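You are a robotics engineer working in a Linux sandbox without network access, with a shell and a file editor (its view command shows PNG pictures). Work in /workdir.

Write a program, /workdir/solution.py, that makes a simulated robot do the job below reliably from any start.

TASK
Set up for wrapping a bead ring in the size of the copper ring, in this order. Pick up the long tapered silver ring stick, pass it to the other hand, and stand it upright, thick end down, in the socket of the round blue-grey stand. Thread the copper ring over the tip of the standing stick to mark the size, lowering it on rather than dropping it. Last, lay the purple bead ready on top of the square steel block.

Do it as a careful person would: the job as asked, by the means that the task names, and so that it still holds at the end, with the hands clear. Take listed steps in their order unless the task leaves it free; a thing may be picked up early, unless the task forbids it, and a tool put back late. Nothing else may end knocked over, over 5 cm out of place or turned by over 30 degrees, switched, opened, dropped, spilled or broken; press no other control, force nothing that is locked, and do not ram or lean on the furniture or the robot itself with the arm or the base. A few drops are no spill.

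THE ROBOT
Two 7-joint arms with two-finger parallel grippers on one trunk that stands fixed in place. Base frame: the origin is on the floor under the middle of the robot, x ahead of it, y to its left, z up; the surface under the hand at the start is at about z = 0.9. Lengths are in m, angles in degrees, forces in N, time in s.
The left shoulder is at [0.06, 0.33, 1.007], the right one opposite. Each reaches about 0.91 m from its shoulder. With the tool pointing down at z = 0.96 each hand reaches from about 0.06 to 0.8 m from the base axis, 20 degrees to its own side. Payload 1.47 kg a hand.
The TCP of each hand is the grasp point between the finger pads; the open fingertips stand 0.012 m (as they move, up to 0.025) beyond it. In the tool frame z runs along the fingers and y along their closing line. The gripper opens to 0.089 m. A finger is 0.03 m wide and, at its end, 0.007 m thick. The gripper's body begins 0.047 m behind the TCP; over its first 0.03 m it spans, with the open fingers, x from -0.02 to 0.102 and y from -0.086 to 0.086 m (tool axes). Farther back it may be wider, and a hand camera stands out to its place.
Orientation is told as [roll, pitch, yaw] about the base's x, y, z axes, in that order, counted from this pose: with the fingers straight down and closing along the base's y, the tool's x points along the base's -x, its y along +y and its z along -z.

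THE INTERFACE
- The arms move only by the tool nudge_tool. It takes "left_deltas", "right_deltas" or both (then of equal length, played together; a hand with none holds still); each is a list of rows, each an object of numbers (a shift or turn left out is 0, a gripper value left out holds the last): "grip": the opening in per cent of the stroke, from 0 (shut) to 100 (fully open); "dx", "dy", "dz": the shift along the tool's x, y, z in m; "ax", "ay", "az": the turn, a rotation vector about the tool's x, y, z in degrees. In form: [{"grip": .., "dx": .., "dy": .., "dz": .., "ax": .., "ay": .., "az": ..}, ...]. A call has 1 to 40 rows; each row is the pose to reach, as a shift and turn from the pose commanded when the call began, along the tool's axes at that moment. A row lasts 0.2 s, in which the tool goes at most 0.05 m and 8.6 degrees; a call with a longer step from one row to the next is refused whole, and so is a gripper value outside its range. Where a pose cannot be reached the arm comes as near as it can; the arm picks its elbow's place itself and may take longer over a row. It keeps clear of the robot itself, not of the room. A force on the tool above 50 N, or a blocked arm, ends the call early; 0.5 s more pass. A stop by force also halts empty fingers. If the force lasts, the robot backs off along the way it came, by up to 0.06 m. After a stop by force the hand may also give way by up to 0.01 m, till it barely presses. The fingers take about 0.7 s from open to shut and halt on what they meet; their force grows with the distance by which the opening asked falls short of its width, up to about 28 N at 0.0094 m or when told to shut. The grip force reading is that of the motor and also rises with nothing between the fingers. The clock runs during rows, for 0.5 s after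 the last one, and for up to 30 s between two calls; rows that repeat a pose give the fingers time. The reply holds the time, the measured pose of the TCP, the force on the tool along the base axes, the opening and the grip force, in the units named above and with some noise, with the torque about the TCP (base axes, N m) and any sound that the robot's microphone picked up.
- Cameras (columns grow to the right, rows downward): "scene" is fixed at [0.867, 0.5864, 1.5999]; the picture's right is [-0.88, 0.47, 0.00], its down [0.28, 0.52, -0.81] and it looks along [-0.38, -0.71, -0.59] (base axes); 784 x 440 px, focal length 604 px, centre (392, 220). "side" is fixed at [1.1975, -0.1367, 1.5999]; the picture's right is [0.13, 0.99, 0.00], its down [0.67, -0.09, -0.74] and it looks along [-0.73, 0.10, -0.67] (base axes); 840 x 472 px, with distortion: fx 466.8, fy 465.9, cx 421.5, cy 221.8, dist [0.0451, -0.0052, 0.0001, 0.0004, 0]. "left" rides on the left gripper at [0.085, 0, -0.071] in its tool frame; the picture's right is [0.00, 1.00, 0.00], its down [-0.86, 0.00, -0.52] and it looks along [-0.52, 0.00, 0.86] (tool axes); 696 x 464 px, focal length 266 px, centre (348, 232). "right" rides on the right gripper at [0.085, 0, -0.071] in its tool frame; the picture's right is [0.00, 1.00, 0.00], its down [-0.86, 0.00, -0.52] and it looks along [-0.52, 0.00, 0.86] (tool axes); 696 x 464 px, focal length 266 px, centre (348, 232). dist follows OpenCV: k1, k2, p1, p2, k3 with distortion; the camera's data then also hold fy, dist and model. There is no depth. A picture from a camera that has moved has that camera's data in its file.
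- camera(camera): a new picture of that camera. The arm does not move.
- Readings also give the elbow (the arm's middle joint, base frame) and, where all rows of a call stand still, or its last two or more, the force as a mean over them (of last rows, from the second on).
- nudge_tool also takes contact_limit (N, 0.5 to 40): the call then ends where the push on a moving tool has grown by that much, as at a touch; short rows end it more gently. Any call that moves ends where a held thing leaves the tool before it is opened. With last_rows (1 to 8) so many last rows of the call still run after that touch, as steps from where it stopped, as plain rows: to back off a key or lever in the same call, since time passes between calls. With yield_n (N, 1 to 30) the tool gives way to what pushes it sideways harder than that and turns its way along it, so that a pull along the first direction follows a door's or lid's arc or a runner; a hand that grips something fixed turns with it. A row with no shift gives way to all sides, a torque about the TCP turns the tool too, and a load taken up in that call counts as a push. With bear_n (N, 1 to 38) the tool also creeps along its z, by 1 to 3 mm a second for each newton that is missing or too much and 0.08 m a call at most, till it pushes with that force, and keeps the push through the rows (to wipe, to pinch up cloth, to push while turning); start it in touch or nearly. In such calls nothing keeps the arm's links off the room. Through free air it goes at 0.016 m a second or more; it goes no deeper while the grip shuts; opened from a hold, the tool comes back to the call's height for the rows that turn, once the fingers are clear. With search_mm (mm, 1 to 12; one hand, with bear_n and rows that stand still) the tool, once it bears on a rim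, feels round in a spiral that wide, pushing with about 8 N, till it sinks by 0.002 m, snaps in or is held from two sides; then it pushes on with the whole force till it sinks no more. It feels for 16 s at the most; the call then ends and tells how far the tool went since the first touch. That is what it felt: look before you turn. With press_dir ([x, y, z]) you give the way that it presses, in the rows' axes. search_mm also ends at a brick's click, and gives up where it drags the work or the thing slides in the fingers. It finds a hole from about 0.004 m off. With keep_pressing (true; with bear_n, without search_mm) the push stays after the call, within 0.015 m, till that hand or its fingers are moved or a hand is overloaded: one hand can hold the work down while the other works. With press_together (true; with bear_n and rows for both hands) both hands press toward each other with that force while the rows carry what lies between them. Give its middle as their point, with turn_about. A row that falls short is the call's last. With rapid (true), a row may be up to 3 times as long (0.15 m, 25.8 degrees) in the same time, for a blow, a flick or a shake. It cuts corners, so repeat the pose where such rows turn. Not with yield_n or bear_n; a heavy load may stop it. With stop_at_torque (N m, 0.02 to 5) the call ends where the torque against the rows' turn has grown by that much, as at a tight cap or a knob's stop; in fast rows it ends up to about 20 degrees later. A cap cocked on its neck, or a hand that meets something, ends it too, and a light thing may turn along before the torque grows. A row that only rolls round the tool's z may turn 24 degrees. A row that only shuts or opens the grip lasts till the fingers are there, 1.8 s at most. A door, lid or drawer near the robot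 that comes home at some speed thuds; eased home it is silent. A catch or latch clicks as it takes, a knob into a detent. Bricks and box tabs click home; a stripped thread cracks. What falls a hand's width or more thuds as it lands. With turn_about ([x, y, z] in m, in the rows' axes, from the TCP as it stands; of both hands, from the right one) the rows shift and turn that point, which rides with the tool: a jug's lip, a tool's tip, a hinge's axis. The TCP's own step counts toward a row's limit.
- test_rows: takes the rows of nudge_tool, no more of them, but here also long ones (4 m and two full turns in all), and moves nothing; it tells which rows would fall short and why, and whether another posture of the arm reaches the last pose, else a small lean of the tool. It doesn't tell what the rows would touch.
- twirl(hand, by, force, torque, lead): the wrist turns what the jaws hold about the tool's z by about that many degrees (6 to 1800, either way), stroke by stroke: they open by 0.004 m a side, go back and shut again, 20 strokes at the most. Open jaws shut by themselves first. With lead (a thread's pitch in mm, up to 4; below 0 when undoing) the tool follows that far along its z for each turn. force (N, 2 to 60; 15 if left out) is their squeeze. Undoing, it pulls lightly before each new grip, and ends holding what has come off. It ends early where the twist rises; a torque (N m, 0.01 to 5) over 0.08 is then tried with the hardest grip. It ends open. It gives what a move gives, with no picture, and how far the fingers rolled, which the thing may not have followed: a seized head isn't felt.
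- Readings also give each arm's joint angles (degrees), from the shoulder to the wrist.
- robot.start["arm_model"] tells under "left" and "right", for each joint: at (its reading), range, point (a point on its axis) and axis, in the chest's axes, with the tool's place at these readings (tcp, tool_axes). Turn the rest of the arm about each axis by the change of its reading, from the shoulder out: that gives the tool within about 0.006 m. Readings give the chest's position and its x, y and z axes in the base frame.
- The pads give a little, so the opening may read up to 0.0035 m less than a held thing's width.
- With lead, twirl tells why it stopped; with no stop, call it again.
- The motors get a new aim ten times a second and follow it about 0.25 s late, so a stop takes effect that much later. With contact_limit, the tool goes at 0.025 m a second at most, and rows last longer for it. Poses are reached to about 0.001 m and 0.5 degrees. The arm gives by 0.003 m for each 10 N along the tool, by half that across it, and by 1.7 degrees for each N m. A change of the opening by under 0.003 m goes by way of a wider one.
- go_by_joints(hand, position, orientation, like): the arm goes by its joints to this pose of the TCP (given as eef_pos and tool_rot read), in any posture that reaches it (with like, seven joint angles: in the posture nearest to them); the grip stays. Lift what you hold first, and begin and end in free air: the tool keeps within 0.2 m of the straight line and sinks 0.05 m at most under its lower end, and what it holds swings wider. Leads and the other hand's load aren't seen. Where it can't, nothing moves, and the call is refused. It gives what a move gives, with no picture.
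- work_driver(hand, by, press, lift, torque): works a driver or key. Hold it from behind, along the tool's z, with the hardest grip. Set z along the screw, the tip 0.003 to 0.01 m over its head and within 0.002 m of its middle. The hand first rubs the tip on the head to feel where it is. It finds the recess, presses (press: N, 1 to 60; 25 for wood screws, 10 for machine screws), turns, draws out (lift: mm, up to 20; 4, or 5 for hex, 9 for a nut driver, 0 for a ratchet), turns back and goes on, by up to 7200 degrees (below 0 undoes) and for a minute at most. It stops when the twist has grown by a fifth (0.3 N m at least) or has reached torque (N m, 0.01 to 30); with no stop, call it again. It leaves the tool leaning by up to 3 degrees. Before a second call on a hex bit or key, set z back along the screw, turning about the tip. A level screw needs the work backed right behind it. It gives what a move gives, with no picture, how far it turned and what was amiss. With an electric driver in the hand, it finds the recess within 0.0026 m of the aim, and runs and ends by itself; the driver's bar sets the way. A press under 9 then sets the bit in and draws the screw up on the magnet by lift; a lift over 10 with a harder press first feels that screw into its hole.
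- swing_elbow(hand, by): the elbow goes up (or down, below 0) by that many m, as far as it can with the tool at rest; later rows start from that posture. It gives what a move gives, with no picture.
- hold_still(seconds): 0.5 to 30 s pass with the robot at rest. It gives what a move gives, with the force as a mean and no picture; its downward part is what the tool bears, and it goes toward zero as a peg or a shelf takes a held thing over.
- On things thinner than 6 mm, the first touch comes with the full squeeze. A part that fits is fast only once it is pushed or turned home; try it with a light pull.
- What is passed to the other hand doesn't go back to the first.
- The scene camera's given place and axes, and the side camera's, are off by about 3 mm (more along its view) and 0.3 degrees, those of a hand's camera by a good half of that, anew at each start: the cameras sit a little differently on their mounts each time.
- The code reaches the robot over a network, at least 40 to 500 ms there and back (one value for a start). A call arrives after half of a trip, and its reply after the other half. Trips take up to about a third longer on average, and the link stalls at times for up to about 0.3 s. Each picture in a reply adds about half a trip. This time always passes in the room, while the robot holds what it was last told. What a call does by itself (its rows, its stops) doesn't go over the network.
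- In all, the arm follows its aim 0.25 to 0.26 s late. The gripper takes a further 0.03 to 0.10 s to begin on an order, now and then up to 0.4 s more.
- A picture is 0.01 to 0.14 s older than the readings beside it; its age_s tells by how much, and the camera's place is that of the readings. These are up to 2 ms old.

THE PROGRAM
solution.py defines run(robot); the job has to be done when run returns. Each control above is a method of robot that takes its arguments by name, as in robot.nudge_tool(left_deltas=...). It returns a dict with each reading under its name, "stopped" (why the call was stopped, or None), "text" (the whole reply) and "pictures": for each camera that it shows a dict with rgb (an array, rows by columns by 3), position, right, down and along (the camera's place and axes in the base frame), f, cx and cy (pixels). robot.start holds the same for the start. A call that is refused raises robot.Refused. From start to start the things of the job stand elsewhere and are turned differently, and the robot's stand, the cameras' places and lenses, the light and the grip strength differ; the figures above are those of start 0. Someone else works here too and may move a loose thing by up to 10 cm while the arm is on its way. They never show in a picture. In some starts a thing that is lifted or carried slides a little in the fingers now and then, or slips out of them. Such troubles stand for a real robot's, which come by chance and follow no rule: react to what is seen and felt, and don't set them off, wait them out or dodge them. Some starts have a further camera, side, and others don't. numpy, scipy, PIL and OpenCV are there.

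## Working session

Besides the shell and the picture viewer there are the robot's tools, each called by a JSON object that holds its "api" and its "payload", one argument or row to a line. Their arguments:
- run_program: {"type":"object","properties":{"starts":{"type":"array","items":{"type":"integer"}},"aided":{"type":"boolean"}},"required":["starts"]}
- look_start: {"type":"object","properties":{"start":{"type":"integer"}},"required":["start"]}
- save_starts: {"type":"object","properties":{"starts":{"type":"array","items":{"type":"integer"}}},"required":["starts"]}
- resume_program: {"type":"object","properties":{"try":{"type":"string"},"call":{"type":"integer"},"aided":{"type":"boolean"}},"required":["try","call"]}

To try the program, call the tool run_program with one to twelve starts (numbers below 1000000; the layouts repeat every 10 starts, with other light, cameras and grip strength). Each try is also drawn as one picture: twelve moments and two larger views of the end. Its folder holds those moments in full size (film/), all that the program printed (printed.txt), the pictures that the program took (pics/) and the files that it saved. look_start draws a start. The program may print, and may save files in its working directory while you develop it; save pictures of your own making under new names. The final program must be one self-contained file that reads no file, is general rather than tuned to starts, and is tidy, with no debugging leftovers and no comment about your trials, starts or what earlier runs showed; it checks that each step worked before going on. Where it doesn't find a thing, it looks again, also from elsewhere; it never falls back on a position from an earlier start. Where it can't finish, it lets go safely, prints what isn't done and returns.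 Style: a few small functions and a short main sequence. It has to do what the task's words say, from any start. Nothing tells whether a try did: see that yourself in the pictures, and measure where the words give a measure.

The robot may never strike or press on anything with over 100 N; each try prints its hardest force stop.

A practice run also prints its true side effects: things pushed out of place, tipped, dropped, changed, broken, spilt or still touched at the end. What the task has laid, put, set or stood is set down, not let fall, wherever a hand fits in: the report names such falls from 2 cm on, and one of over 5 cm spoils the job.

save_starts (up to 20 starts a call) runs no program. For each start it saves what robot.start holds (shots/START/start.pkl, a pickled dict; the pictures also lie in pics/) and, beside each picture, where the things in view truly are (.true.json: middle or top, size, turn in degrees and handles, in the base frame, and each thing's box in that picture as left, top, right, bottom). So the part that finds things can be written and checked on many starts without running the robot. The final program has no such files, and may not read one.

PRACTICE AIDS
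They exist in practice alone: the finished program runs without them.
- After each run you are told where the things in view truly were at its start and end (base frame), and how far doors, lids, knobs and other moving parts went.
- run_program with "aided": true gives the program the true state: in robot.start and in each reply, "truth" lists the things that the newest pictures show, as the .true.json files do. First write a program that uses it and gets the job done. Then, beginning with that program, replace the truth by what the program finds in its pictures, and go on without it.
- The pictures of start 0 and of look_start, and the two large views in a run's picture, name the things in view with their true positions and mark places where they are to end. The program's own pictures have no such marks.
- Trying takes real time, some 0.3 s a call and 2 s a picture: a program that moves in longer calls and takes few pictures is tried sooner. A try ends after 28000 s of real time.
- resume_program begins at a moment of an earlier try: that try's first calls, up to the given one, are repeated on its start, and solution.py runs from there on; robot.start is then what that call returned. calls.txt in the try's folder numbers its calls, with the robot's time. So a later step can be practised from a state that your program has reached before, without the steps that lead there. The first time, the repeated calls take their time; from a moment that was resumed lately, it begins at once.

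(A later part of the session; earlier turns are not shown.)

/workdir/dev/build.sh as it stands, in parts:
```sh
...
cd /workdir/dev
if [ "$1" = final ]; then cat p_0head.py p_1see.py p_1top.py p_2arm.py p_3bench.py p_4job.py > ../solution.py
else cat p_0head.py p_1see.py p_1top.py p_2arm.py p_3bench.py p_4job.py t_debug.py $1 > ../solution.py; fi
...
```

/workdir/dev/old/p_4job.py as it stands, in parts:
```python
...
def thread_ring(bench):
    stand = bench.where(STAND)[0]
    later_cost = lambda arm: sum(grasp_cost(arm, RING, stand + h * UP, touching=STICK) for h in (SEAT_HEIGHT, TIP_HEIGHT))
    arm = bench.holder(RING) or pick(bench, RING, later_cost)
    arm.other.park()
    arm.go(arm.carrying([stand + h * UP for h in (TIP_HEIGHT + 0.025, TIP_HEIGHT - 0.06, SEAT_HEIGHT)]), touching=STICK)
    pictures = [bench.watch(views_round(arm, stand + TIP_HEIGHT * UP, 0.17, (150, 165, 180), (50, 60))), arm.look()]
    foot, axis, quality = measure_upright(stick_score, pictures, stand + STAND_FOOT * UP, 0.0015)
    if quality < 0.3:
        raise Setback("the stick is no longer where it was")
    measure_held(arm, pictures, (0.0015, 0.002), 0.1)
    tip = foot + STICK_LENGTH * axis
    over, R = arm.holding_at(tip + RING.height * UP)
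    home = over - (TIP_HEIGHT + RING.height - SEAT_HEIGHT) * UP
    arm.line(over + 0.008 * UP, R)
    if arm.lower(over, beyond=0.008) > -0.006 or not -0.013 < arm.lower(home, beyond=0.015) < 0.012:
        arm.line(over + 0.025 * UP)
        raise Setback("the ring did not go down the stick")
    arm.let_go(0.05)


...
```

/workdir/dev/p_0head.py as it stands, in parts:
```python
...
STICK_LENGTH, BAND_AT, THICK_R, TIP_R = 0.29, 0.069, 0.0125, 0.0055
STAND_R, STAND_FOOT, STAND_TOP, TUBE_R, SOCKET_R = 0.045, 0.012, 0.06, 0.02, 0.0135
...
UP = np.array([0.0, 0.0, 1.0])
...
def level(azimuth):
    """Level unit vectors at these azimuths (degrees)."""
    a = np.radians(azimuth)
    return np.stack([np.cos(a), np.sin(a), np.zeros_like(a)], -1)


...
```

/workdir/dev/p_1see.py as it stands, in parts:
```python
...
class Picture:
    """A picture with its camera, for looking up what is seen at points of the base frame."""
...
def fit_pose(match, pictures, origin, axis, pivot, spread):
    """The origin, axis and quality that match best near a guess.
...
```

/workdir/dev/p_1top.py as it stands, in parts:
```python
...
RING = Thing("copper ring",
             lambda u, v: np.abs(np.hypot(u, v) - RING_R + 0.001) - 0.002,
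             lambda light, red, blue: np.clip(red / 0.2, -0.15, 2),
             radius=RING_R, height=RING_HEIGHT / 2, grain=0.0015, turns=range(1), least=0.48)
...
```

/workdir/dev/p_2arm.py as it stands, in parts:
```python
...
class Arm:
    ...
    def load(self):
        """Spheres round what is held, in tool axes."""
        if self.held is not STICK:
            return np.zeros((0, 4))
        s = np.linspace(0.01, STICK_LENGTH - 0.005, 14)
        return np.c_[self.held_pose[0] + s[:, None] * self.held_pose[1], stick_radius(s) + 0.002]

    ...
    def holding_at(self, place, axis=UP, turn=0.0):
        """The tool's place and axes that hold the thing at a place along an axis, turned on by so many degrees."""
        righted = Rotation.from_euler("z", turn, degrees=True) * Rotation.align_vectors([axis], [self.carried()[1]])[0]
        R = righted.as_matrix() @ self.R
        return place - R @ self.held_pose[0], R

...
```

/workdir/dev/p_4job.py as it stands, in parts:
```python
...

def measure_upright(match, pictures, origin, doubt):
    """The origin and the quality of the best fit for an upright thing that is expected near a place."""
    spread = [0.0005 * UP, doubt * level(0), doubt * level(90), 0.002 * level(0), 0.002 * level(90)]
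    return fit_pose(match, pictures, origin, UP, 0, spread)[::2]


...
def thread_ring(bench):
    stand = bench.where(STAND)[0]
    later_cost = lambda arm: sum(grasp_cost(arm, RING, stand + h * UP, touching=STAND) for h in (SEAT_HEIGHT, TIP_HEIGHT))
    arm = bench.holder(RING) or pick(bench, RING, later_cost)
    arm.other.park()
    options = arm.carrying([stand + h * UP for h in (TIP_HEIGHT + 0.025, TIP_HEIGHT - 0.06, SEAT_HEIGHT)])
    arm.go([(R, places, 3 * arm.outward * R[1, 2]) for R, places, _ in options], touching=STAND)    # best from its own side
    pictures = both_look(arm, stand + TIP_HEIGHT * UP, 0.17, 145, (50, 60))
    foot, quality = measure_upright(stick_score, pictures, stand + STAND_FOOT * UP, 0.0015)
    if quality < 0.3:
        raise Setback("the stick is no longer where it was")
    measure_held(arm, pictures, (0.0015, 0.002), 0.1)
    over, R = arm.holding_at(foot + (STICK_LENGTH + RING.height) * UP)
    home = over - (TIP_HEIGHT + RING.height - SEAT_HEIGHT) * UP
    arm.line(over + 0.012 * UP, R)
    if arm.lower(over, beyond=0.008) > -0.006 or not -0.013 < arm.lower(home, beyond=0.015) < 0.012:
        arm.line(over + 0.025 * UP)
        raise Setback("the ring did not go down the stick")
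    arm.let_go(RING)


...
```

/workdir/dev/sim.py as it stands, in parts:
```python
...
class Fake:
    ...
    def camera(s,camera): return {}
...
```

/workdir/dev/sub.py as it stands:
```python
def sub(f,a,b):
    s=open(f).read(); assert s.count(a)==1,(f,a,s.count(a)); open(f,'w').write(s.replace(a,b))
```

{"api": "run_program", "payload": {
  "starts": [140730,241841,342952,443063,544174,645285,746396,847407,948518,149629,250734,351848]
}}

```text
start 140730: the program ran to its end; ended at 312 s after 123 calls; force stops 0; side effects: none; picture: runs/029_start140730/film.png
truly, at the start (base frame, m): ring stick middle [0.737, -0.086, 0.91], turned 90.0 degrees; ring stick stand socket top [0.35, 0.08, 0.912], turned -90.0 degrees; copper ring middle [0.362, 0.162, 0.903], turned -112.0 degrees; amethyst bead middle [0.206, -0.213, 0.903], turned -151.0 degrees; steel bench block top [0.586, -0.002, 0.919], turned 5.0 degrees; ring stick stand middle [0.35, 0.08, 0.93], turned -90.0 degrees; jade bead middle [0.42, -0.17, 0.903], turned -90.0 degrees; steel bench block middle [0.586, -0.002, 0.909], turned 13.0 degrees
truly, at the end (base frame, m): ring stick middle [0.352, 0.081, 1.057], turned -82.0 degrees; ring stick stand socket top [0.352, 0.081, 0.912], turned -89.0 degrees; copper ring middle [0.352, 0.081, 1.068], turned -97.0 degrees; amethyst bead middle [0.586, -0.003, 0.922], turned -105.0 degrees; steel bench block top [0.586, -0.002, 0.919], turned 5.0 degrees
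truly, parts that move: green ring box lid turns from 0 (shut) to 95 (open) degrees: -0 at the start, -0 to -0 on the way, -0 at the end; wire nippers handle turns from 20 (shut) to 0 (open) degrees: 20 at the start, 20 to 20 on the way, 20 at the end; chain-nose pliers handle turns from 34 (shut) to 0 (open) degrees: 34 at the start, 34 to 34 on the way, 34 at the end

start 241841: the program ran to its end; ended at 321 s after 119 calls; force stops 0; side effects: none; picture: runs/029_start241841/film.png
truly, at the start (base frame, m): ring stick middle [0.787, -0.236, 0.91], turned 90.0 degrees; ring stick stand socket top [0.4, -0.07, 0.912], turned -90.0 degrees; copper ring middle [0.454, 0.058, 0.903], turned 124.0 degrees; amethyst bead middle [0.417, -0.375, 0.903], turned -11.0 degrees; steel bench block top [0.711, -0.11, 0.919], turned -77.0 degrees; ring stick stand middle [0.4, -0.07, 0.93], turned -90.0 degrees; jade bead middle [0.47, -0.32, 0.903], turned -90.0 degrees; steel bench block middle [0.711, -0.11, 0.909], turned -69.0 degrees
truly, at the end (base frame, m): ring stick middle [0.401, -0.07, 1.057], turned -83.0 degrees; ring stick stand socket top [0.401, -0.071, 0.912], turned -89.0 degrees; copper ring middle [0.401, -0.07, 1.068], turned -100.0 degrees; amethyst bead middle [0.711, -0.11, 0.922], turned -128.0 degrees; steel bench block top [0.711, -0.11, 0.919], turned -77.0 degrees
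truly, parts that move: green ring box lid turns from 0 (shut) to 95 (open) degrees: -0 at the start, -0 to -0 on the way, -0 at the end; wire nippers handle turns from 20 (shut) to 0 (open) degrees: 20 at the start, 20 to 20 on the way, 20 at the end; chain-nose pliers handle turns from 34 (shut) to 0 (open) degrees: 34 at the start, 34 to 34 on the way, 34 at the end

start 342952: the program ran to its end; ended at 334 s after 119 calls; force stops 0; side effects: none; picture: runs/029_start342952/film.png
truly, at the start (base frame, m): ring stick middle [0.737, -0.086, 0.91], turned 90.0 degrees; ring stick stand socket top [0.35, 0.08, 0.912], turned -90.0 degrees; copper ring middle [0.289, 0.252, 0.903], turned 166.0 degrees; amethyst bead middle [0.272, -0.245, 0.903], turned 155.0 degrees; steel bench block top [0.534, -0.078, 0.919], turned -40.0 degrees; ring stick stand middle [0.35, 0.08, 0.93], turned -90.0 degrees; jade bead middle [0.42, -0.17, 0.903], turned -90.0 degrees; steel bench block middle [0.534, -0.078, 0.909], turned -32.0 degrees
truly, at the end (base frame, m): ring stick middle [0.352, 0.081, 1.057], turned -80.0 degrees; ring stick stand socket top [0.352, 0.081, 0.912], turned -89.0 degrees; copper ring middle [0.352, 0.081, 1.067], turned -105.0 degrees; amethyst bead middle [0.535, -0.077, 0.922], turned 156.0 degrees; steel bench block top [0.534, -0.078, 0.919], turned -40.0 degrees
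truly, parts that move: green ring box lid turns from 0 (shut) to 95 (open) degrees: -0 at the start, -0 to -0 on the way, -0 at the end; wire nippers handle turns from 20 (shut) to 0 (open) degrees: 20 at the start, 20 to 20 on the way, 20 at the end; chain-nose pliers handle turns from 34 (shut) to 0 (open) degrees: 34 at the start, 34 to 34 on the way, 34 at the end

start 443063: the program ran to its end; ended at 340 s after 117 calls; force stops 0; side effects: none; picture: runs/029_start443063/film.png
truly, at the start (base frame, m): ring stick middle [0.787, 0.264, 0.91], turned 90.0 degrees; ring stick stand socket top [0.4, 0.43, 0.912], turned -90.0 degrees; copper ring middle [0.477, 0.375, 0.903], turned 62.0 degrees; amethyst bead middle [0.439, 0.223, 0.903], turned 49.0 degrees; steel bench block top [0.612, 0.072, 0.919], turned -132.0 degrees; ring stick stand middle [0.4, 0.43, 0.93], turned -90.0 degrees; jade bead middle [0.47, 0.18, 0.903], turned -90.0 degrees; steel bench block middle [0.612, 0.072, 0.909], turned -124.0 degrees
truly, at the end (base frame, m): ring stick middle [0.4, 0.428, 1.057], turned -128.0 degrees; ring stick stand socket top [0.4, 0.428, 0.912], turned -89.0 degrees; copper ring middle [0.4, 0.428, 1.068], turned -161.0 degrees; amethyst bead middle [0.613, 0.073, 0.922], turned 52.0 degrees; steel bench block top [0.612, 0.072, 0.919], turned -132.0 degrees; ring stick stand middle [0.4, 0.428, 0.93], turned -89.0 degrees
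truly, parts that move: chain-nose pliers handle turns from 34 (shut) to 0 (open) degrees: 34 at the start, 34 to 34 on the way, 34 at the end; wire nippers handle turns from 20 (shut) to 0 (open) degrees: 20 at the start, 20 to 20 on the way, 20 at the end

start 544174: the program ran to its end; ended at 306 s after 121 calls; force stops 0; side effects: none; picture: runs/029_start544174/film.png
truly, at the start (base frame, m): ring stick middle [0.787, -0.136, 0.91], turned 90.0 degrees; ring stick stand socket top [0.4, 0.03, 0.912], turned -90.0 degrees; copper ring middle [0.29, 0.192, 0.903], turned 49.0 degrees; amethyst bead middle [0.486, 0.036, 0.903], turned -116.0 degrees; steel bench block top [0.52, -0.04, 0.919], turned 98.0 degrees; ring stick stand middle [0.4, 0.03, 0.93], turned -90.0 degrees; jade bead middle [0.47, -0.22, 0.903], turned -90.0 degrees; steel bench block middle [0.52, -0.04, 0.909], turned 106.0 degrees
truly, at the end (base frame, m): ring stick middle [0.403, 0.03, 1.057], turned -81.0 degrees; ring stick stand socket top [0.402, 0.03, 0.912], turned -90.0 degrees; copper ring middle [0.403, 0.03, 1.067], turned 139.0 degrees; amethyst bead middle [0.52, -0.04, 0.922], turned -115.0 degrees; steel bench block top [0.52, -0.04, 0.919], turned 98.0 degrees
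truly, parts that move: wire nippers handle turns from 20 (shut) to 0 (open) degrees: 20 at the start, 20 to 20 on the way, 20 at the end; green ring box lid turns from 0 (shut) to 95 (open) degrees: -0 at the start, -0 to -0 on the way, -0 at the end; chain-nose pliers handle turns from 34 (shut) to 0 (open) degrees: 34 at the start, 34 to 34 on the way, 34 at the end

start 645285: the program ran to its end; ended at 304 s after 122 calls; force stops 0; side effects: none; picture: runs/029_start645285/film.png
truly, at the start (base frame, m): ring stick middle [0.737, -0.086, 0.91], turned 90.0 degrees; ring stick stand socket top [0.35, 0.08, 0.912], turned -90.0 degrees; copper ring middle [0.305, 0.24, 0.903], turned -123.0 degrees; amethyst bead middle [0.202, -0.151, 0.903], turned -113.0 degrees; steel bench block top [0.619, 0.124, 0.919], turned 119.0 degrees; ring stick stand middle [0.35, 0.08, 0.93], turned -90.0 degrees; jade bead middle [0.42, -0.17, 0.903], turned -90.0 degrees; steel bench block middle [0.619, 0.124, 0.909], turned 127.0 degrees
truly, at the end (base frame, m): ring stick middle [0.352, 0.08, 1.057], turned -83.0 degrees; ring stick stand socket top [0.352, 0.08, 0.912], turned -90.0 degrees; copper ring middle [0.352, 0.08, 1.066], turned -31.0 degrees; amethyst bead middle [0.619, 0.125, 0.922], turned -53.0 degrees; steel bench block top [0.619, 0.124, 0.919], turned 119.0 degrees
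truly, parts that move: green ring box lid turns from 0 (shut) to 95 (open) degrees: -0 at the start, -0 to -0 on the way, -0 at the end; wire nippers handle turns from 20 (shut) to 0 (open) degrees: 20 at the start, 20 to 20 on the way, 20 at the end; chain-nose pliers handle turns from 34 (shut) to 0 (open) degrees: 34 at the start, 34 to 34 on the way, 34 at the end

start 746396: the program ran to its end; ended at 301 s after 116 calls; force stops 0; side effects: none; picture: runs/029_start746396/film.png
truly, at the start (base frame, m): ring stick middle [0.737, -0.086, 0.91], turned 90.0 degrees; ring stick stand socket top [0.35, 0.08, 0.912], turned -90.0 degrees; copper ring middle [0.4, 0.234, 0.903], turned -14.0 degrees; amethyst bead middle [0.263, 0.05, 0.903], turned 36.0 degrees; steel bench block top [0.496, -0.239, 0.919], turned -51.0 degrees; jade bead middle [0.42, -0.17, 0.903], turned -90.0 degrees; steel bench block middle [0.496, -0.239, 0.909], turned -43.0 degrees; ring stick stand middle [0.35, 0.08, 0.93], turned -90.0 degrees
truly, at the end (base frame, m): ring stick middle [0.353, 0.079, 1.057], turned -99.0 degrees; ring stick stand socket top [0.353, 0.079, 0.912], turned -90.0 degrees; copper ring middle [0.353, 0.079, 1.067], turned 32.0 degrees; amethyst bead middle [0.494, -0.239, 0.922], turned -24.0 degrees; steel bench block top [0.496, -0.239, 0.919], turned -51.0 degrees
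truly, parts that move: green ring box lid turns from 0 (shut) to 95 (open) degrees: -0 at the start, -0 to -0 on the way, -0 at the end; wire nippers handle turns from 20 (shut) to 0 (open) degrees: 20 at the start, 20 to 20 on the way, 20 at the end; chain-nose pliers handle turns from 34 (shut) to 0 (open) degrees: 34 at the start, 34 to 34 on the way, 34 at the end

start 847407: the program ran to its end; ended at 341 s after 142 calls; force stops 0; side effects: none; picture: runs/029_start847407/film.png
truly, at the start (base frame, m): ring stick middle [0.787, -0.236, 0.91], turned 90.0 degrees; ring stick stand socket top [0.4, -0.07, 0.912], turned -90.0 degrees; copper ring middle [0.259, -0.099, 0.903], turned 152.0 degrees; amethyst bead middle [0.369, -0.165, 0.903], turned 146.0 degrees; steel bench block top [0.581, -0.174, 0.919], turned -163.0 degrees; ring stick stand middle [0.4, -0.07, 0.93], turned -90.0 degrees; jade bead middle [0.47, -0.32, 0.903], turned -90.0 degrees; steel bench block middle [0.581, -0.174, 0.909], turned -155.0 degrees
truly, at the end (base frame, m): ring stick middle [0.401, -0.068, 1.057], turned -50.0 degrees; ring stick stand socket top [0.4, -0.068, 0.912], turned -89.0 degrees; copper ring middle [0.401, -0.068, 1.066], turned 106.0 degrees; amethyst bead middle [0.582, -0.177, 0.922], turned 108.0 degrees; steel bench block top [0.581, -0.174, 0.919], turned -163.0 degrees
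truly, parts that move: green ring box lid turns from 0 (shut) to 95 (open) degrees: -0 at the start, -0 to -0 on the way, -0 at the end; wire nippers handle turns from 20 (shut) to 0 (open) degrees: 20 at the start, 20 to 20 on the way, 20 at the end; chain-nose pliers handle turns from 34 (shut) to 0 (open) degrees: 34 at the start, 34 to 34 on the way, 34 at the end
Setback: the ring did not go down the stick.

start 948518: the program ran to its end; ended at 305 s after 113 calls; force stops 0; side effects: none; picture: runs/029_start948518/film.png
truly, at the start (base frame, m): ring stick middle [0.737, -0.086, 0.91], turned 90.0 degrees; ring stick stand socket top [0.35, 0.08, 0.912], turned -90.0 degrees; copper ring middle [0.378, 0.192, 0.903], turned 155.0 degrees; amethyst bead middle [0.212, -0.161, 0.903], turned 116.0 degrees; steel bench block top [0.493, -0.223, 0.919], turned -33.0 degrees; jade bead middle [0.42, -0.17, 0.903], turned -90.0 degrees; steel bench block middle [0.493, -0.223, 0.909], turned -25.0 degrees; ring stick stand middle [0.35, 0.08, 0.93], turned -90.0 degrees
truly, at the end (base frame, m): ring stick middle [0.353, 0.078, 1.057], turned -97.0 degrees; ring stick stand socket top [0.353, 0.078, 0.912], turned -90.0 degrees; copper ring middle [0.353, 0.078, 1.066], turned -164.0 degrees; amethyst bead middle [0.491, -0.224, 0.922], turned 67.0 degrees; steel bench block top [0.493, -0.223, 0.919], turned -33.0 degrees
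truly, parts that move: green ring box lid turns from 0 (shut) to 95 (open) degrees: -0 at the start, -0 to -0 on the way, -0 at the end; wire nippers handle turns from 20 (shut) to 0 (open) degrees: 20 at the start, 20 to 20 on the way, 20 at the end; chain-nose pliers handle turns from 34 (shut) to 0 (open) degrees: 34 at the start, 34 to 34 on the way, 34 at the end

start 149629: the program ran to its end; ended at 302 s after 124 calls; force stops 0; side effects: none; picture: runs/029_start149629/film.png
truly, at the start (base frame, m): ring stick middle [0.787, -0.236, 0.91], turned 90.0 degrees; ring stick stand socket top [0.4, -0.07, 0.912], turned -90.0 degrees; copper ring middle [0.41, 0.218, 0.903], turned -128.0 degrees; amethyst bead middle [0.442, -0.434, 0.903], turned -145.0 degrees; steel bench block top [0.504, -0.067, 0.919], turned -2.0 degrees; ring stick stand middle [0.4, -0.07, 0.93], turned -90.0 degrees; steel bench block middle [0.504, -0.067, 0.909], turned 6.0 degrees; jade bead middle [0.47, -0.32, 0.903], turned -90.0 degrees
truly, at the end (base frame, m): ring stick middle [0.402, -0.07, 1.057], turned -67.0 degrees; ring stick stand socket top [0.402, -0.07, 0.912], turned -90.0 degrees; copper ring middle [0.402, -0.07, 1.068], turned -83.0 degrees; amethyst bead middle [0.507, -0.066, 0.922], turned -105.0 degrees; steel bench block top [0.504, -0.067, 0.919], turned -2.0 degrees
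truly, parts that move: green ring box lid turns from 0 (shut) to 95 (open) degrees: -0 at the start, -0 to -0 on the way, -0 at the end; wire nippers handle turns from 20 (shut) to 0 (open) degrees: 20 at the start, 20 to 20 on the way, 20 at the end; chain-nose pliers handle turns from 34 (shut) to 0 (open) degrees: 34 at the start, 34 to 34 on the way, 34 at the end

start 250734: the program ran to its end; ended at 322 s after 120 calls; force stops 0; side effects: none; picture: runs/029_start250734/film.png
truly, at the start (base frame, m): ring stick middle [0.787, -0.136, 0.91], turned 90.0 degrees; ring stick stand socket top [0.4, 0.03, 0.912], turned -90.0 degrees; copper ring middle [0.29, 0.192, 0.903], turned 49.0 degrees; amethyst bead middle [0.486, 0.036, 0.903], turned -116.0 degrees; steel bench block top [0.52, -0.04, 0.919], turned 98.0 degrees; ring stick stand middle [0.4, 0.03, 0.93], turned -90.0 degrees; jade bead middle [0.47, -0.22, 0.903], turned -90.0 degrees; steel bench block middle [0.52, -0.04, 0.909], turned 106.0 degrees
truly, at the end (base frame, m): ring stick middle [0.402, 0.03, 1.057], turned -83.0 degrees; ring stick stand socket top [0.402, 0.03, 0.912], turned -90.0 degrees; copper ring middle [0.402, 0.03, 1.068], turned 139.0 degrees; amethyst bead middle [0.518, -0.039, 0.922], turned -115.0 degrees; steel bench block top [0.52, -0.04, 0.919], turned 98.0 degrees
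truly, parts that move: green ring box lid turns from 0 (shut) to 95 (open) degrees: -0 at the start, -0 to -0 on the way, -0 at the end; wire nippers handle turns from 20 (shut) to 0 (open) degrees: 20 at the start, 20 to 20 on the way, 20 at the end; chain-nose pliers handle turns from 34 (shut) to 0 (open) degrees: 34 at the start, 34 to 34 on the way, 34 at the end

start 351848: the program ran to its end; ended at 312 s after 117 calls; force stops 0; side effects: none; picture: runs/029_start351848/film.png
truly, at the start (base frame, m): ring stick middle [0.737, -0.086, 0.91], turned 90.0 degrees; ring stick stand socket top [0.35, 0.08, 0.912], turned -90.0 degrees; copper ring middle [0.378, 0.192, 0.903], turned 155.0 degrees; amethyst bead middle [0.212, -0.161, 0.903], turned 117.0 degrees; steel bench block top [0.493, -0.223, 0.919], turned -33.0 degrees; ring stick stand middle [0.35, 0.08, 0.93], turned -90.0 degrees; jade bead middle [0.42, -0.17, 0.903], turned -90.0 degrees; steel bench block middle [0.493, -0.223, 0.909], turned -25.0 degrees
truly, at the end (base frame, m): ring stick middle [0.351, 0.078, 1.057], turned -97.0 degrees; ring stick stand socket top [0.351, 0.078, 0.912], turned -89.0 degrees; copper ring middle [0.35, 0.078, 1.068], turned -115.0 degrees; amethyst bead middle [0.495, -0.222, 0.922], turned 116.0 degrees; steel bench block top [0.493, -0.223, 0.919], turned -33.0 degrees
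truly, parts that move: green ring box lid turns from 0 (shut) to 95 (open) degrees: -0 at the start, -0 to -0 on the way, -0 at the end; wire nippers handle turns from 20 (shut) to 0 (open) degrees: 20 at the start, 20 to 20 on the way, 20 at the end; chain-nose pliers handle turns from 34 (shut) to 0 (open) degrees: 34 at the start, 34 to 34 on the way, 34 at the end
```

```bash
cd /workdir/runs/029_start847407; sed -n 74,122p calls.txt | tr '\n' ';'; echo; ls pics | grep png | tr '\n' ' '; cp /workdir/solution.py /workdir/dev/old/final_029.py
```

```text
74 188.3 s nudge_tool;75 189.9 s nudge_tool;76 193.6 s go_by_joints;77 195.6 s go_by_joints;78 196.6 s go_by_joints;79 198.6 s go_by_joints;80 200.9 s go_by_joints;81 202.4 s go_by_joints;82 202.5 s camera;83 204.8 s go_by_joints;84 206.3 s go_by_joints;85 207.8 s go_by_joints;86 207.9 s camera;87 216.4 s nudge_tool;88 217.5 s nudge_tool;89 219.9 s nudge_tool;90 221.3 s nudge_tool;91 224.0 s go_by_joints;92 226.1 s go_by_joints;93 226.2 s camera;94 226.3 s camera;95 230.1 s go_by_joints;96 232.1 s go_by_joints;97 232.2 s camera;98 236.9 s go_by_joints;99 238.1 s go_by_joints;100 238.1 s camera;101 241.9 s go_by_joints;102 243.1 s go_by_joints;103 246.4 s go_by_joints;104 247.4 s go_by_joints;105 250.7 s go_by_joints;106 252.5 s go_by_joints;107 254.3 s go_by_joints;108 254.4 s camera;109 257.1 s go_by_joints;110 258.8 s go_by_joints;111 260.6 s go_by_joints;112 260.6 s camera;113 268.3 s nudge_tool;114 269.5 s nudge_tool;115 272.6 s nudge_tool;116 278.5 s nudge_tool;117 280.8 s nudge_tool;118 283.0 s nudge_tool;119 286.8 s nudge_tool;120 289.8 s go_by_joints;121 289.9 s camera;122 293.9 s go_by_joints;
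000_left.png 000_right.png 000_scene.png 000_side.png 005_scene.png 006_side.png 010_left.png 014_right.png 017_left.png 021_right.png 033_right.png 048_left.png 049_right.png 068_right.png 072_left.png 085_left.png 092_right.png 106_left.png 110_right.png 118_scene.png 119_side.png 122_left.png 125_left.png 135_left.png 139_right.png 150_right.png 156_right.png 165_right.png 173_right.png 
```

View /workdir/runs/029_start847407/film.png

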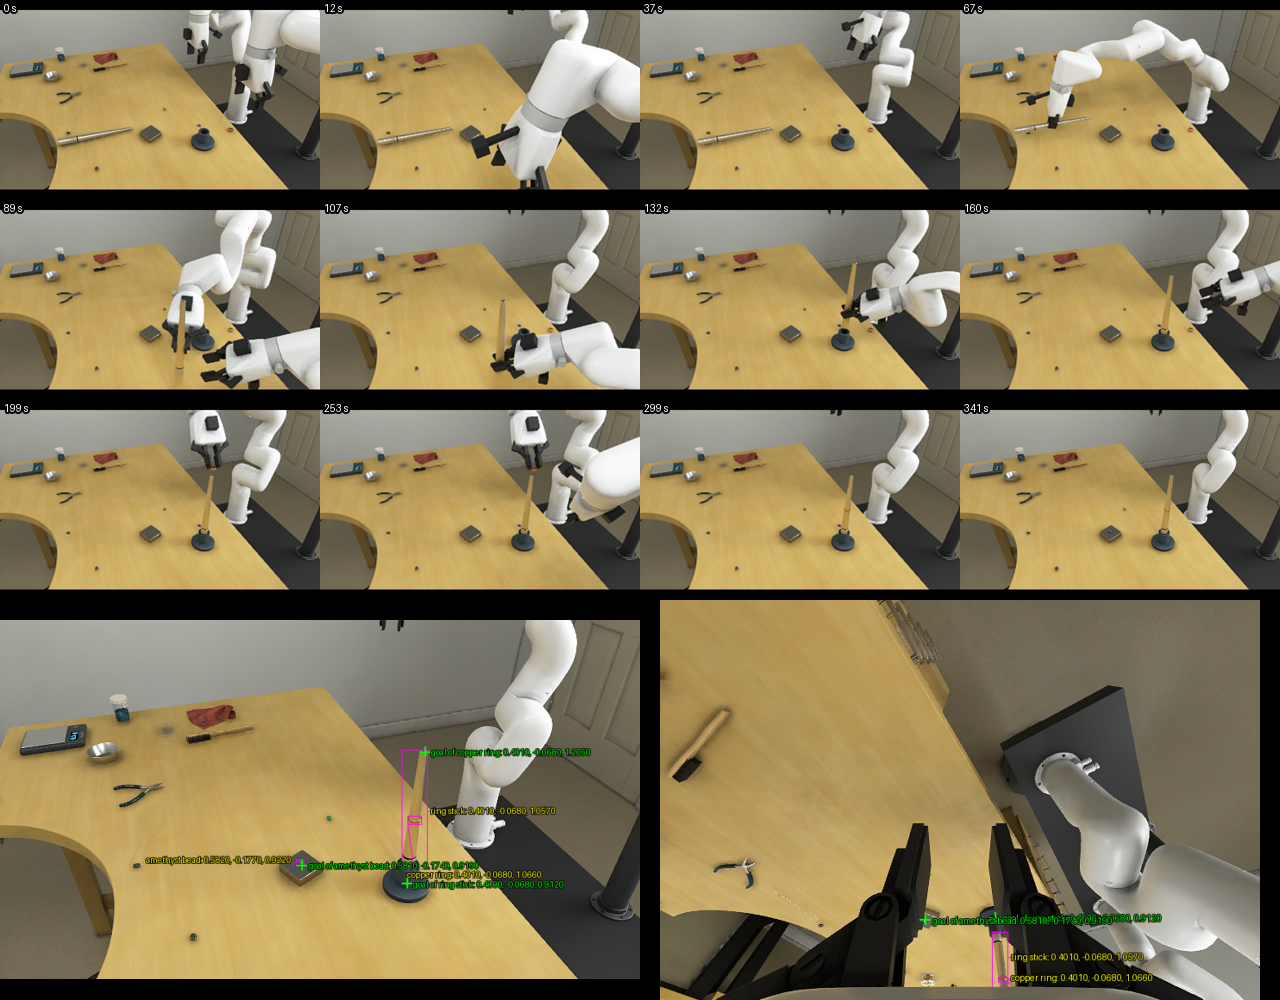

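```bash
cd /workdir; cat > solution.py <<'E'
def run(robot):
    s=robot.start
    print({k:s[k] for k in s if k.startswith('right_') or k=='stopped'})
    for cam in ('right','side'):
        r=robot.camera(camera=cam)
        for t in r.get('truth',[]):
            if 'ring' in t['name']: print(cam,{k:v for k,v in t.items() if k not in ('box','size')})
E
python3 - <<'E'
import cv2,numpy as np
p='/workdir/runs/029_start847407/pics/'
t=[cv2.resize(cv2.imread(p+f)[y:y+200,258:438],(450,500),interpolation=cv2.INTER_CUBIC) for f,y in (('106_left.png',130),('110_right.png',160),('135_left.png',130),('139_right.png',160))]
cv2.imwrite('/workdir/dev/a.png',np.hstack(t))
E
```

```text
(no output)
```

{"api": "resume_program", "payload": {
  "try": "029_start847407",
  "call": 89,
  "aided": true
}}

```text
start 847407: the program ran to its end; ended at 219 s after 2 calls; force stops 0; side effects: copper ring is still touched; picture: runs/030_start847407/film.png
truly, at the start (base frame, m): ring stick middle [0.787, -0.236, 0.91], turned 90.0 degrees; ring stick stand socket top [0.4, -0.07, 0.912], turned -90.0 degrees; copper ring middle [0.259, -0.099, 0.903], turned 152.0 degrees; amethyst bead middle [0.369, -0.165, 0.903], turned 146.0 degrees; steel bench block top [0.581, -0.174, 0.919], turned -163.0 degrees; ring stick stand middle [0.4, -0.07, 0.93], turned -90.0 degrees; jade bead middle [0.47, -0.32, 0.903], turned -90.0 degrees; steel bench block middle [0.581, -0.174, 0.909], turned -155.0 degrees
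truly, at the end (base frame, m): ring stick middle [0.4, -0.068, 1.057], turned -38.0 degrees; ring stick stand socket top [0.4, -0.068, 0.912], turned -90.0 degrees; copper ring middle [0.399, -0.073, 1.205], turned 107.0 degrees; amethyst bead middle [0.369, -0.165, 0.903], turned 146.0 degrees; steel bench block top [0.581, -0.174, 0.919], turned -163.0 degrees; ring stick stand middle [0.4, -0.068, 0.93], turned -90.0 degrees; steel bench block middle [0.581, -0.174, 0.909], turned -155.0 degrees; jade bead middle [0.47, -0.32, 0.903], turned -90.0 degrees
truly, parts that move: green ring box lid turns from 0 (shut) to 95 (open) degrees: -0 at the start, -0 to -0 on the way, -0 at the end; wire nippers handle turns from 20 (shut) to 0 (open) degrees: 20 at the start, 20 to 20 on the way, 20 at the end; chain-nose pliers handle turns from 34 (shut) to 0 (open) degrees: 34 at the start, 34 to 34 on the way, 34 at the end; rings drawer slides from 0 (shut) to 340 (open) mm: 0 at the start, 0 to 0 on the way, 0 at the end
{'stopped': "stopped in row 9 (right hand): the force on the tool changed by as much as was asked; the commanded pose now lies on the row's line, as far along as the tool got", 'right_eef_pos': [0.3983, -0.0791, 1.2304], 'right_tool_rot': [-0.1, -44.2, 84.9], 'right_force': [-0.2, 0.6, 1.1], 'right_wrist_torque': [-0.02, 0.01, 0.0], 'right_gripper_width': 0.0228, 'right_finger_force': 27.5, 'right_joint angles': [17.5, -25.6, -1.3, 112.3, 41.1, 77.6, 107.9], 'right_elbow': [-0.0129, -0.3558, 1.2926]}
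right {'name': 'ring stick', 'centre': [0.4, -0.068, 1.057], 'yaw': -38.0, 'tilt': 0, 'foot_top_z': [0.912, 1.202]}
right {'name': 'ring stick stand socket', 'top': [0.4, -0.068, 0.912], 'yaw': -90.0}
right {'name': 'copper ring', 'centre': [0.399, -0.073, 1.205], 'yaw': 107.0, 'tilt': 0, 'foot_top_z': [1.202, 1.208]}
right {'name': 'ring stick stand', 'centre': [0.4, -0.068, 0.93], 'yaw': -90.0, 'tilt': 0, 'foot_top_z': [0.9, 0.96]}
side {'name': 'ring stick', 'centre': [0.4, -0.068, 1.057], 'yaw': -38.0, 'tilt': 0, 'foot_top_z': [0.912, 1.202]}
side {'name': 'ring stick stand socket', 'top': [0.4, -0.068, 0.912], 'yaw': -90.0}
side {'name': 'copper ring', 'centre': [0.399, -0.073, 1.205], 'yaw': 107.0, 'tilt': 0, 'foot_top_z': [1.202, 1.208]}
side {'name': 'ring stick stand', 'centre': [0.4, -0.068, 0.93], 'yaw': -90.0, 'tilt': 0, 'foot_top_z': [0.9, 0.96]}
```

View /workdir/dev/a.png

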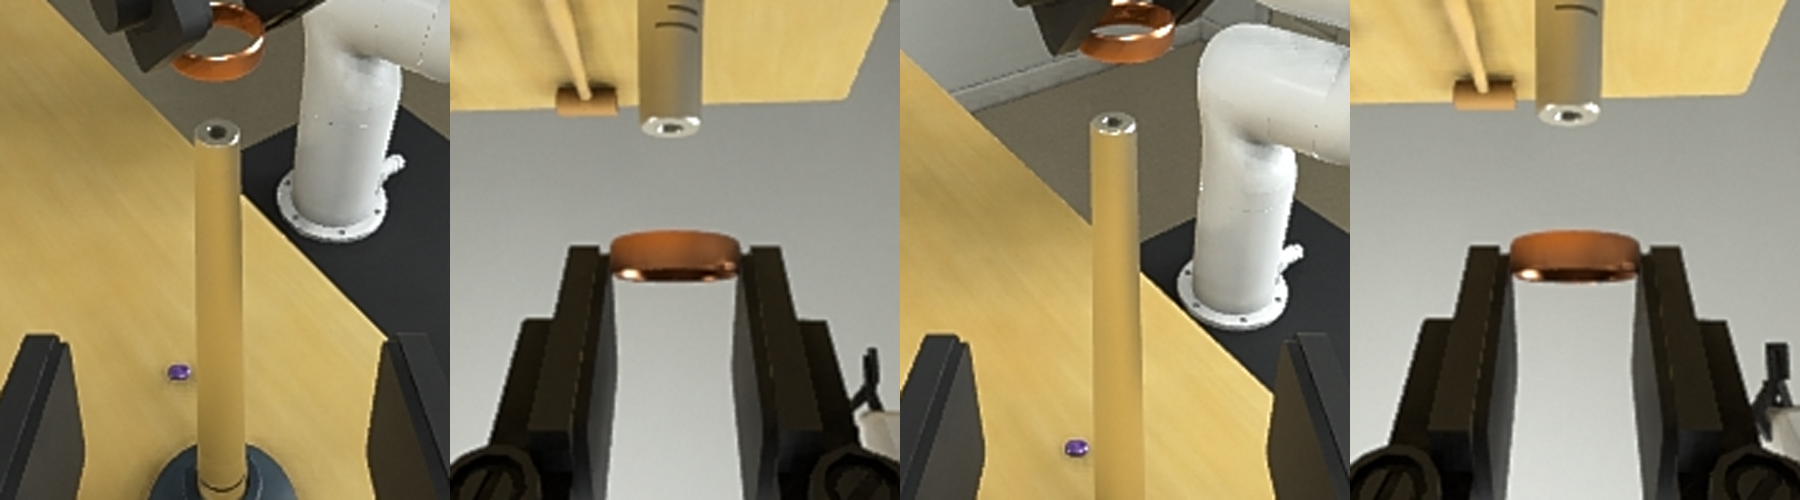

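```bash
cd /workdir; cp dev/old/final_029.py solution.py; cd dev; python3 - <<'E'
import pickle,numpy as np,re
np.set_printoptions(precision=1,suppress=True)
TR={'028_start130120':(.352,.08),'028_start231231':(.402,-.07),'028_start332342':(.352,.08),'028_start433453':(.399,.428),'028_start534564':(.401,.03),'028_start635675':(.352,.078),'028_start736786':(.352,.078),'028_start837897':(.402,-.07),'028_start938908':(.351,.079),'028_start139019':(.401,-.071),
'026_start5000':(.352,.079),'026_start5001':(.401,-.07),'026_start5002':(.349,.081),'026_start5003':(.4,.429),'026_start5004':(.4,.032),'026_start5005':(.351,.079),'026_start5006':(.352,.079),'026_start5007':(.401,-.07),'026_start5008':(.351,.079),'026_start5009':(.401,-.07)}
for run,t in TR.items():
    R=pickle.load(open(f'../runs/{run}/rec.pkl','rb')); g=lambda w:[x for x in R if x.get('who')==w][-1]
    u,h,s=g('thread_ring.upright'),g('thread_ring.held'),g('stick_stands.upright')
    e=lambda p:(p[:2]-t)*1e3
    print(run[9:].ljust(7),'prior',e(u['origin']),'check',e(s['out'][0]+.145*s['out'][1]),'foot',e(u['out'][0]),'tip',e(u['out'][0]+.29*u['out'][1]),'dz %.1f'%((u['out'][0][2]-.912)*1e3),'ring d',(h['out'][0]-h['origin'])*1e3)
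E
cat ../runs/029_start847407/pics/106_left.json | head -40 | tr -d '\n ' | cut -c1-500
```

```text
130120  prior [-2.   0.4] check [-0.1 -0.3] foot [-0.  -0.7] tip [-0.5  0.4] dz 1.2 ring d [ 0.   0.3 -0. ]
231231  prior [-2.4  0.2] check [-0.8 -0.4] foot [-0.2 -0.1] tip [-0.6 -1.6] dz 0.9 ring d [-0.  -0.3  0.1]
332342  prior [-1.8  0.2] check [ 0.2 -0.2] foot [-1.2  3. ] tip [-0.3  1.4] dz 1.6 ring d [-0.1  0.8  0.3]
433453  prior [0.6 1.9] check [ 0.8 -0.4] foot [-0.1 -0.1] tip [ 0.2 -0. ] dz 0.9 ring d [-0.9  0.5 -0.6]
534564  prior [-1.5  0. ] check [-0.5  0.1] foot [-0.7  0.7] tip [-0.4  1.5] dz 1.3 ring d [ 0.3 -0.1 -0. ]
635675  prior [-2.2  1.5] check [-1.   1.2] foot [-0.2  0.5] tip [-0.4  1. ] dz 1.6 ring d [0.2 0.5 0.1]
736786  prior [-1.   1.4] check [ 0.7 -0.1] foot [ 0.4 -0.2] tip [0.2 0.3] dz 1.2 ring d [-0.1  0.7 -0.1]
837897  prior [-2.5  0. ] check [0.6 0.7] foot [0.6 0.3] tip [-0.3 -1. ] dz 0.6 ring d [-0.4 -1.2  0.2]
938908  prior [-1.   1.1] check [1.1 0.7] foot [-0.3  2.9] tip [0.2 1.9] dz 1.5 ring d [-0.4  0.  -0.1]
139019  prior [-1.2  0.6] check [0.7 0.5] foot [-0.7  2.9] tip [0.2 1.9] dz 1.4 ring d [-0.   1.   0.1]
5000    prior [-2.7  0.8] check [-0.2 -0. ] foot [-0.6 -0. ] tip [-0.6  0.6] dz 1.5 ring d [-0.7  1.3  0.1]
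5001    prior [-1.6  0.4] check [ 0.6 -0.4] foot [0.2 0.8] tip [0.2 0.6] dz 1.6 ring d [-0.1  0.7  0.5]
5002    prior [ 0.7 -2.1] check [0.3 0.2] foot [-0.6  1.1] tip [-0.4  1.4] dz 1.4 ring d [0.1 1.  0.3]
5003    prior [-1.5  1.3] check [-1.1 -0.3] foot [-1.5 -0.2] tip [-0.8  0.1] dz 1.0 ring d [-0.3  0.   0. ]
5004    prior [-0.4 -2. ] check [ 0.9 -0.6] foot [ 1.2 -0.3] tip [0.3 0.4] dz 1.5 ring d [0.1 0.3 0.1]
5005    prior [-1.8  0.5] check [-0.6  0.5] foot [-0.7  0.7] tip [-0.5  0.8] dz 1.5 ring d [0.4 0.7 0. ]
5006    prior [-2.9  0.4] check [ 0.3 -0.2] foot [-1.4  1.7] tip [-0.   1.3] dz 1.6 ring d [-0.5  0.8  0.1]
5007    prior [-1.2 -0.7] check [-0.1 -0.3] foot [-0.4 -2.9] tip [ 0.  -1.5] dz 1.1 ring d [ 0.3  0.5 -0.1]
5008    prior [-2.4  0.8] check [ 0.7 -0.4] foot [-0.7  2.6] tip [0.3 1.4] dz 1.7 ring d [0.5 0.6 0.2]
5009    prior [-2.  -0.4] check [-0.  -0.2] foot [ 0.4 -0.5] tip [-0.1 -0.6] dz 1.2 ring d [ 0.3  0.  -0.1]
{"position":[0.4727,0.0375,1.3106],"right":[-0.8155,0.5787,-0.0],"down":[0.4514,0.6361,-0.6258],"along":[-0.3621,-0.5104,-0.78],"f":266.2,"cx":348.0,"cy":232.0,"age_s":0.113}
```

```bash
cd /workdir/dev; python3 - <<'E'
from sub import sub
sub('p_4job.py','''def measure_upright(match, pictures, origin, doubt):
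    """The origin and the quality of the best fit for an upright thing that is expected near a place."""
    spread = [0.0005 * UP, doubt * level(0), doubt * level(90), 0.002 * level(0), 0.002 * level(90)]
    return fit_pose(match, pictures, origin, UP, 0, spread)[::2]
''','''def measure_upright(match, pictures, origin, doubt, height=0.0):
    """Fit an upright thing that is expected near a place; returns its middle at a height, and the quality of the fit."""
    spread = [0.0005 * UP, doubt * level(0), doubt * level(90), 0.002 * level(0), 0.002 * level(90)]
    origin, axis, quality = fit_pose(match, pictures, origin, UP, height, spread)
    return origin + height * axis, quality
''')
sub('p_4job.py','''    foot, quality = measure_upright(stick_score, pictures, stand + STAND_FOOT * UP, 0.0015)
''','''    tip, quality = measure_upright(stick_score, pictures, stand + STAND_FOOT * UP, 0.002, STICK_LENGTH)
''')
sub('p_4job.py','arm.holding_at(foot + (STICK_LENGTH + RING.height) * UP)','arm.holding_at(tip + RING.height * UP)')
E
cat > tipt.py <<'E'
import pickle
for f in ('p_0head.py','p_1see.py','p_1top.py','p_2arm.py','p_3bench.py','p_4job.py'): exec(open(f).read())
np.set_printoptions(precision=1,suppress=True)
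TR={'028_start130120':(.352,.08),'028_start231231':(.402,-.07),'028_start332342':(.352,.08),'028_start433453':(.399,.428),'028_start534564':(.401,.03),'028_start635675':(.352,.078),'028_start736786':(.352,.078),'028_start837897':(.402,-.07),'028_start938908':(.351,.079),'028_start139019':(.401,-.071),
'026_start5000':(.352,.079),'026_start5001':(.401,-.07),'026_start5002':(.349,.081),'026_start5003':(.4,.429),'026_start5004':(.4,.032),'026_start5005':(.351,.079),'026_start5006':(.352,.079),'026_start5007':(.401,-.07),'026_start5008':(.351,.079),'026_start5009':(.401,-.07)}
A=[];B=[]
for run,t in TR.items():
    u=[x for x in pickle.load(open(f'../runs/{run}/rec.pkl','rb')) if x.get('who')=='thread_ring.upright'][-1]
    pics=[Picture(*pickle.load(open(f'../runs/{run}/'+p,'rb'))) for p in u['pics']]
    for k in range(3):
        a=measure_upright(stick_score,pics,u['origin'],.0015)[0]; b,q=measure_upright(stick_score,pics,u['origin'],.002,STICK_LENGTH)
        A.append(np.linalg.norm(a[:2]-t)*1e3); B.append((np.linalg.norm(b[:2]-t)*1e3,(b[2]-1.202)*1e3,q))
A,B=np.array(A),np.array(B)
print('foot: rms %.1f max %.1f'%(np.sqrt(np.mean(A**2)),A.max()),'| tip: rms %.1f max %.1f'%(np.sqrt(np.mean(B[:,0]**2)),B[:,0].max()),'dz',B[:,1].min().round(1),B[:,1].max().round(1),'q min %.2f'%B[:,2].min())
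E
python3 tipt.py; ./build.sh final; diff old/final_029.py ../solution.py
```

```text
foot: rms 1.7 max 4.3 | tip: rms 1.2 max 2.1 dz 0.6 1.7 q min 0.80
1073 ../solution.py
852,853c852,853
< def measure_upright(match, pictures, origin, doubt):
<     """The origin and the quality of the best fit for an upright thing that is expected near a place."""
---
> def measure_upright(match, pictures, origin, doubt, height=0.0):
>     """Fit an upright thing that is expected near a place; returns its middle at a height, and the quality of the fit."""
855c855,856
<     return fit_pose(match, pictures, origin, UP, 0, spread)[::2]
---
>     origin, axis, quality = fit_pose(match, pictures, origin, UP, height, spread)
>     return origin + height * axis, quality
985c986
<     foot, quality = measure_upright(stick_score, pictures, stand + STAND_FOOT * UP, 0.0015)
---
>     tip, quality = measure_upright(stick_score, pictures, stand + STAND_FOOT * UP, 0.002, STICK_LENGTH)
989c990
<     over, R = arm.holding_at(foot + (STICK_LENGTH + RING.height) * UP)
---
>     over, R = arm.holding_at(tip + RING.height * UP)
```

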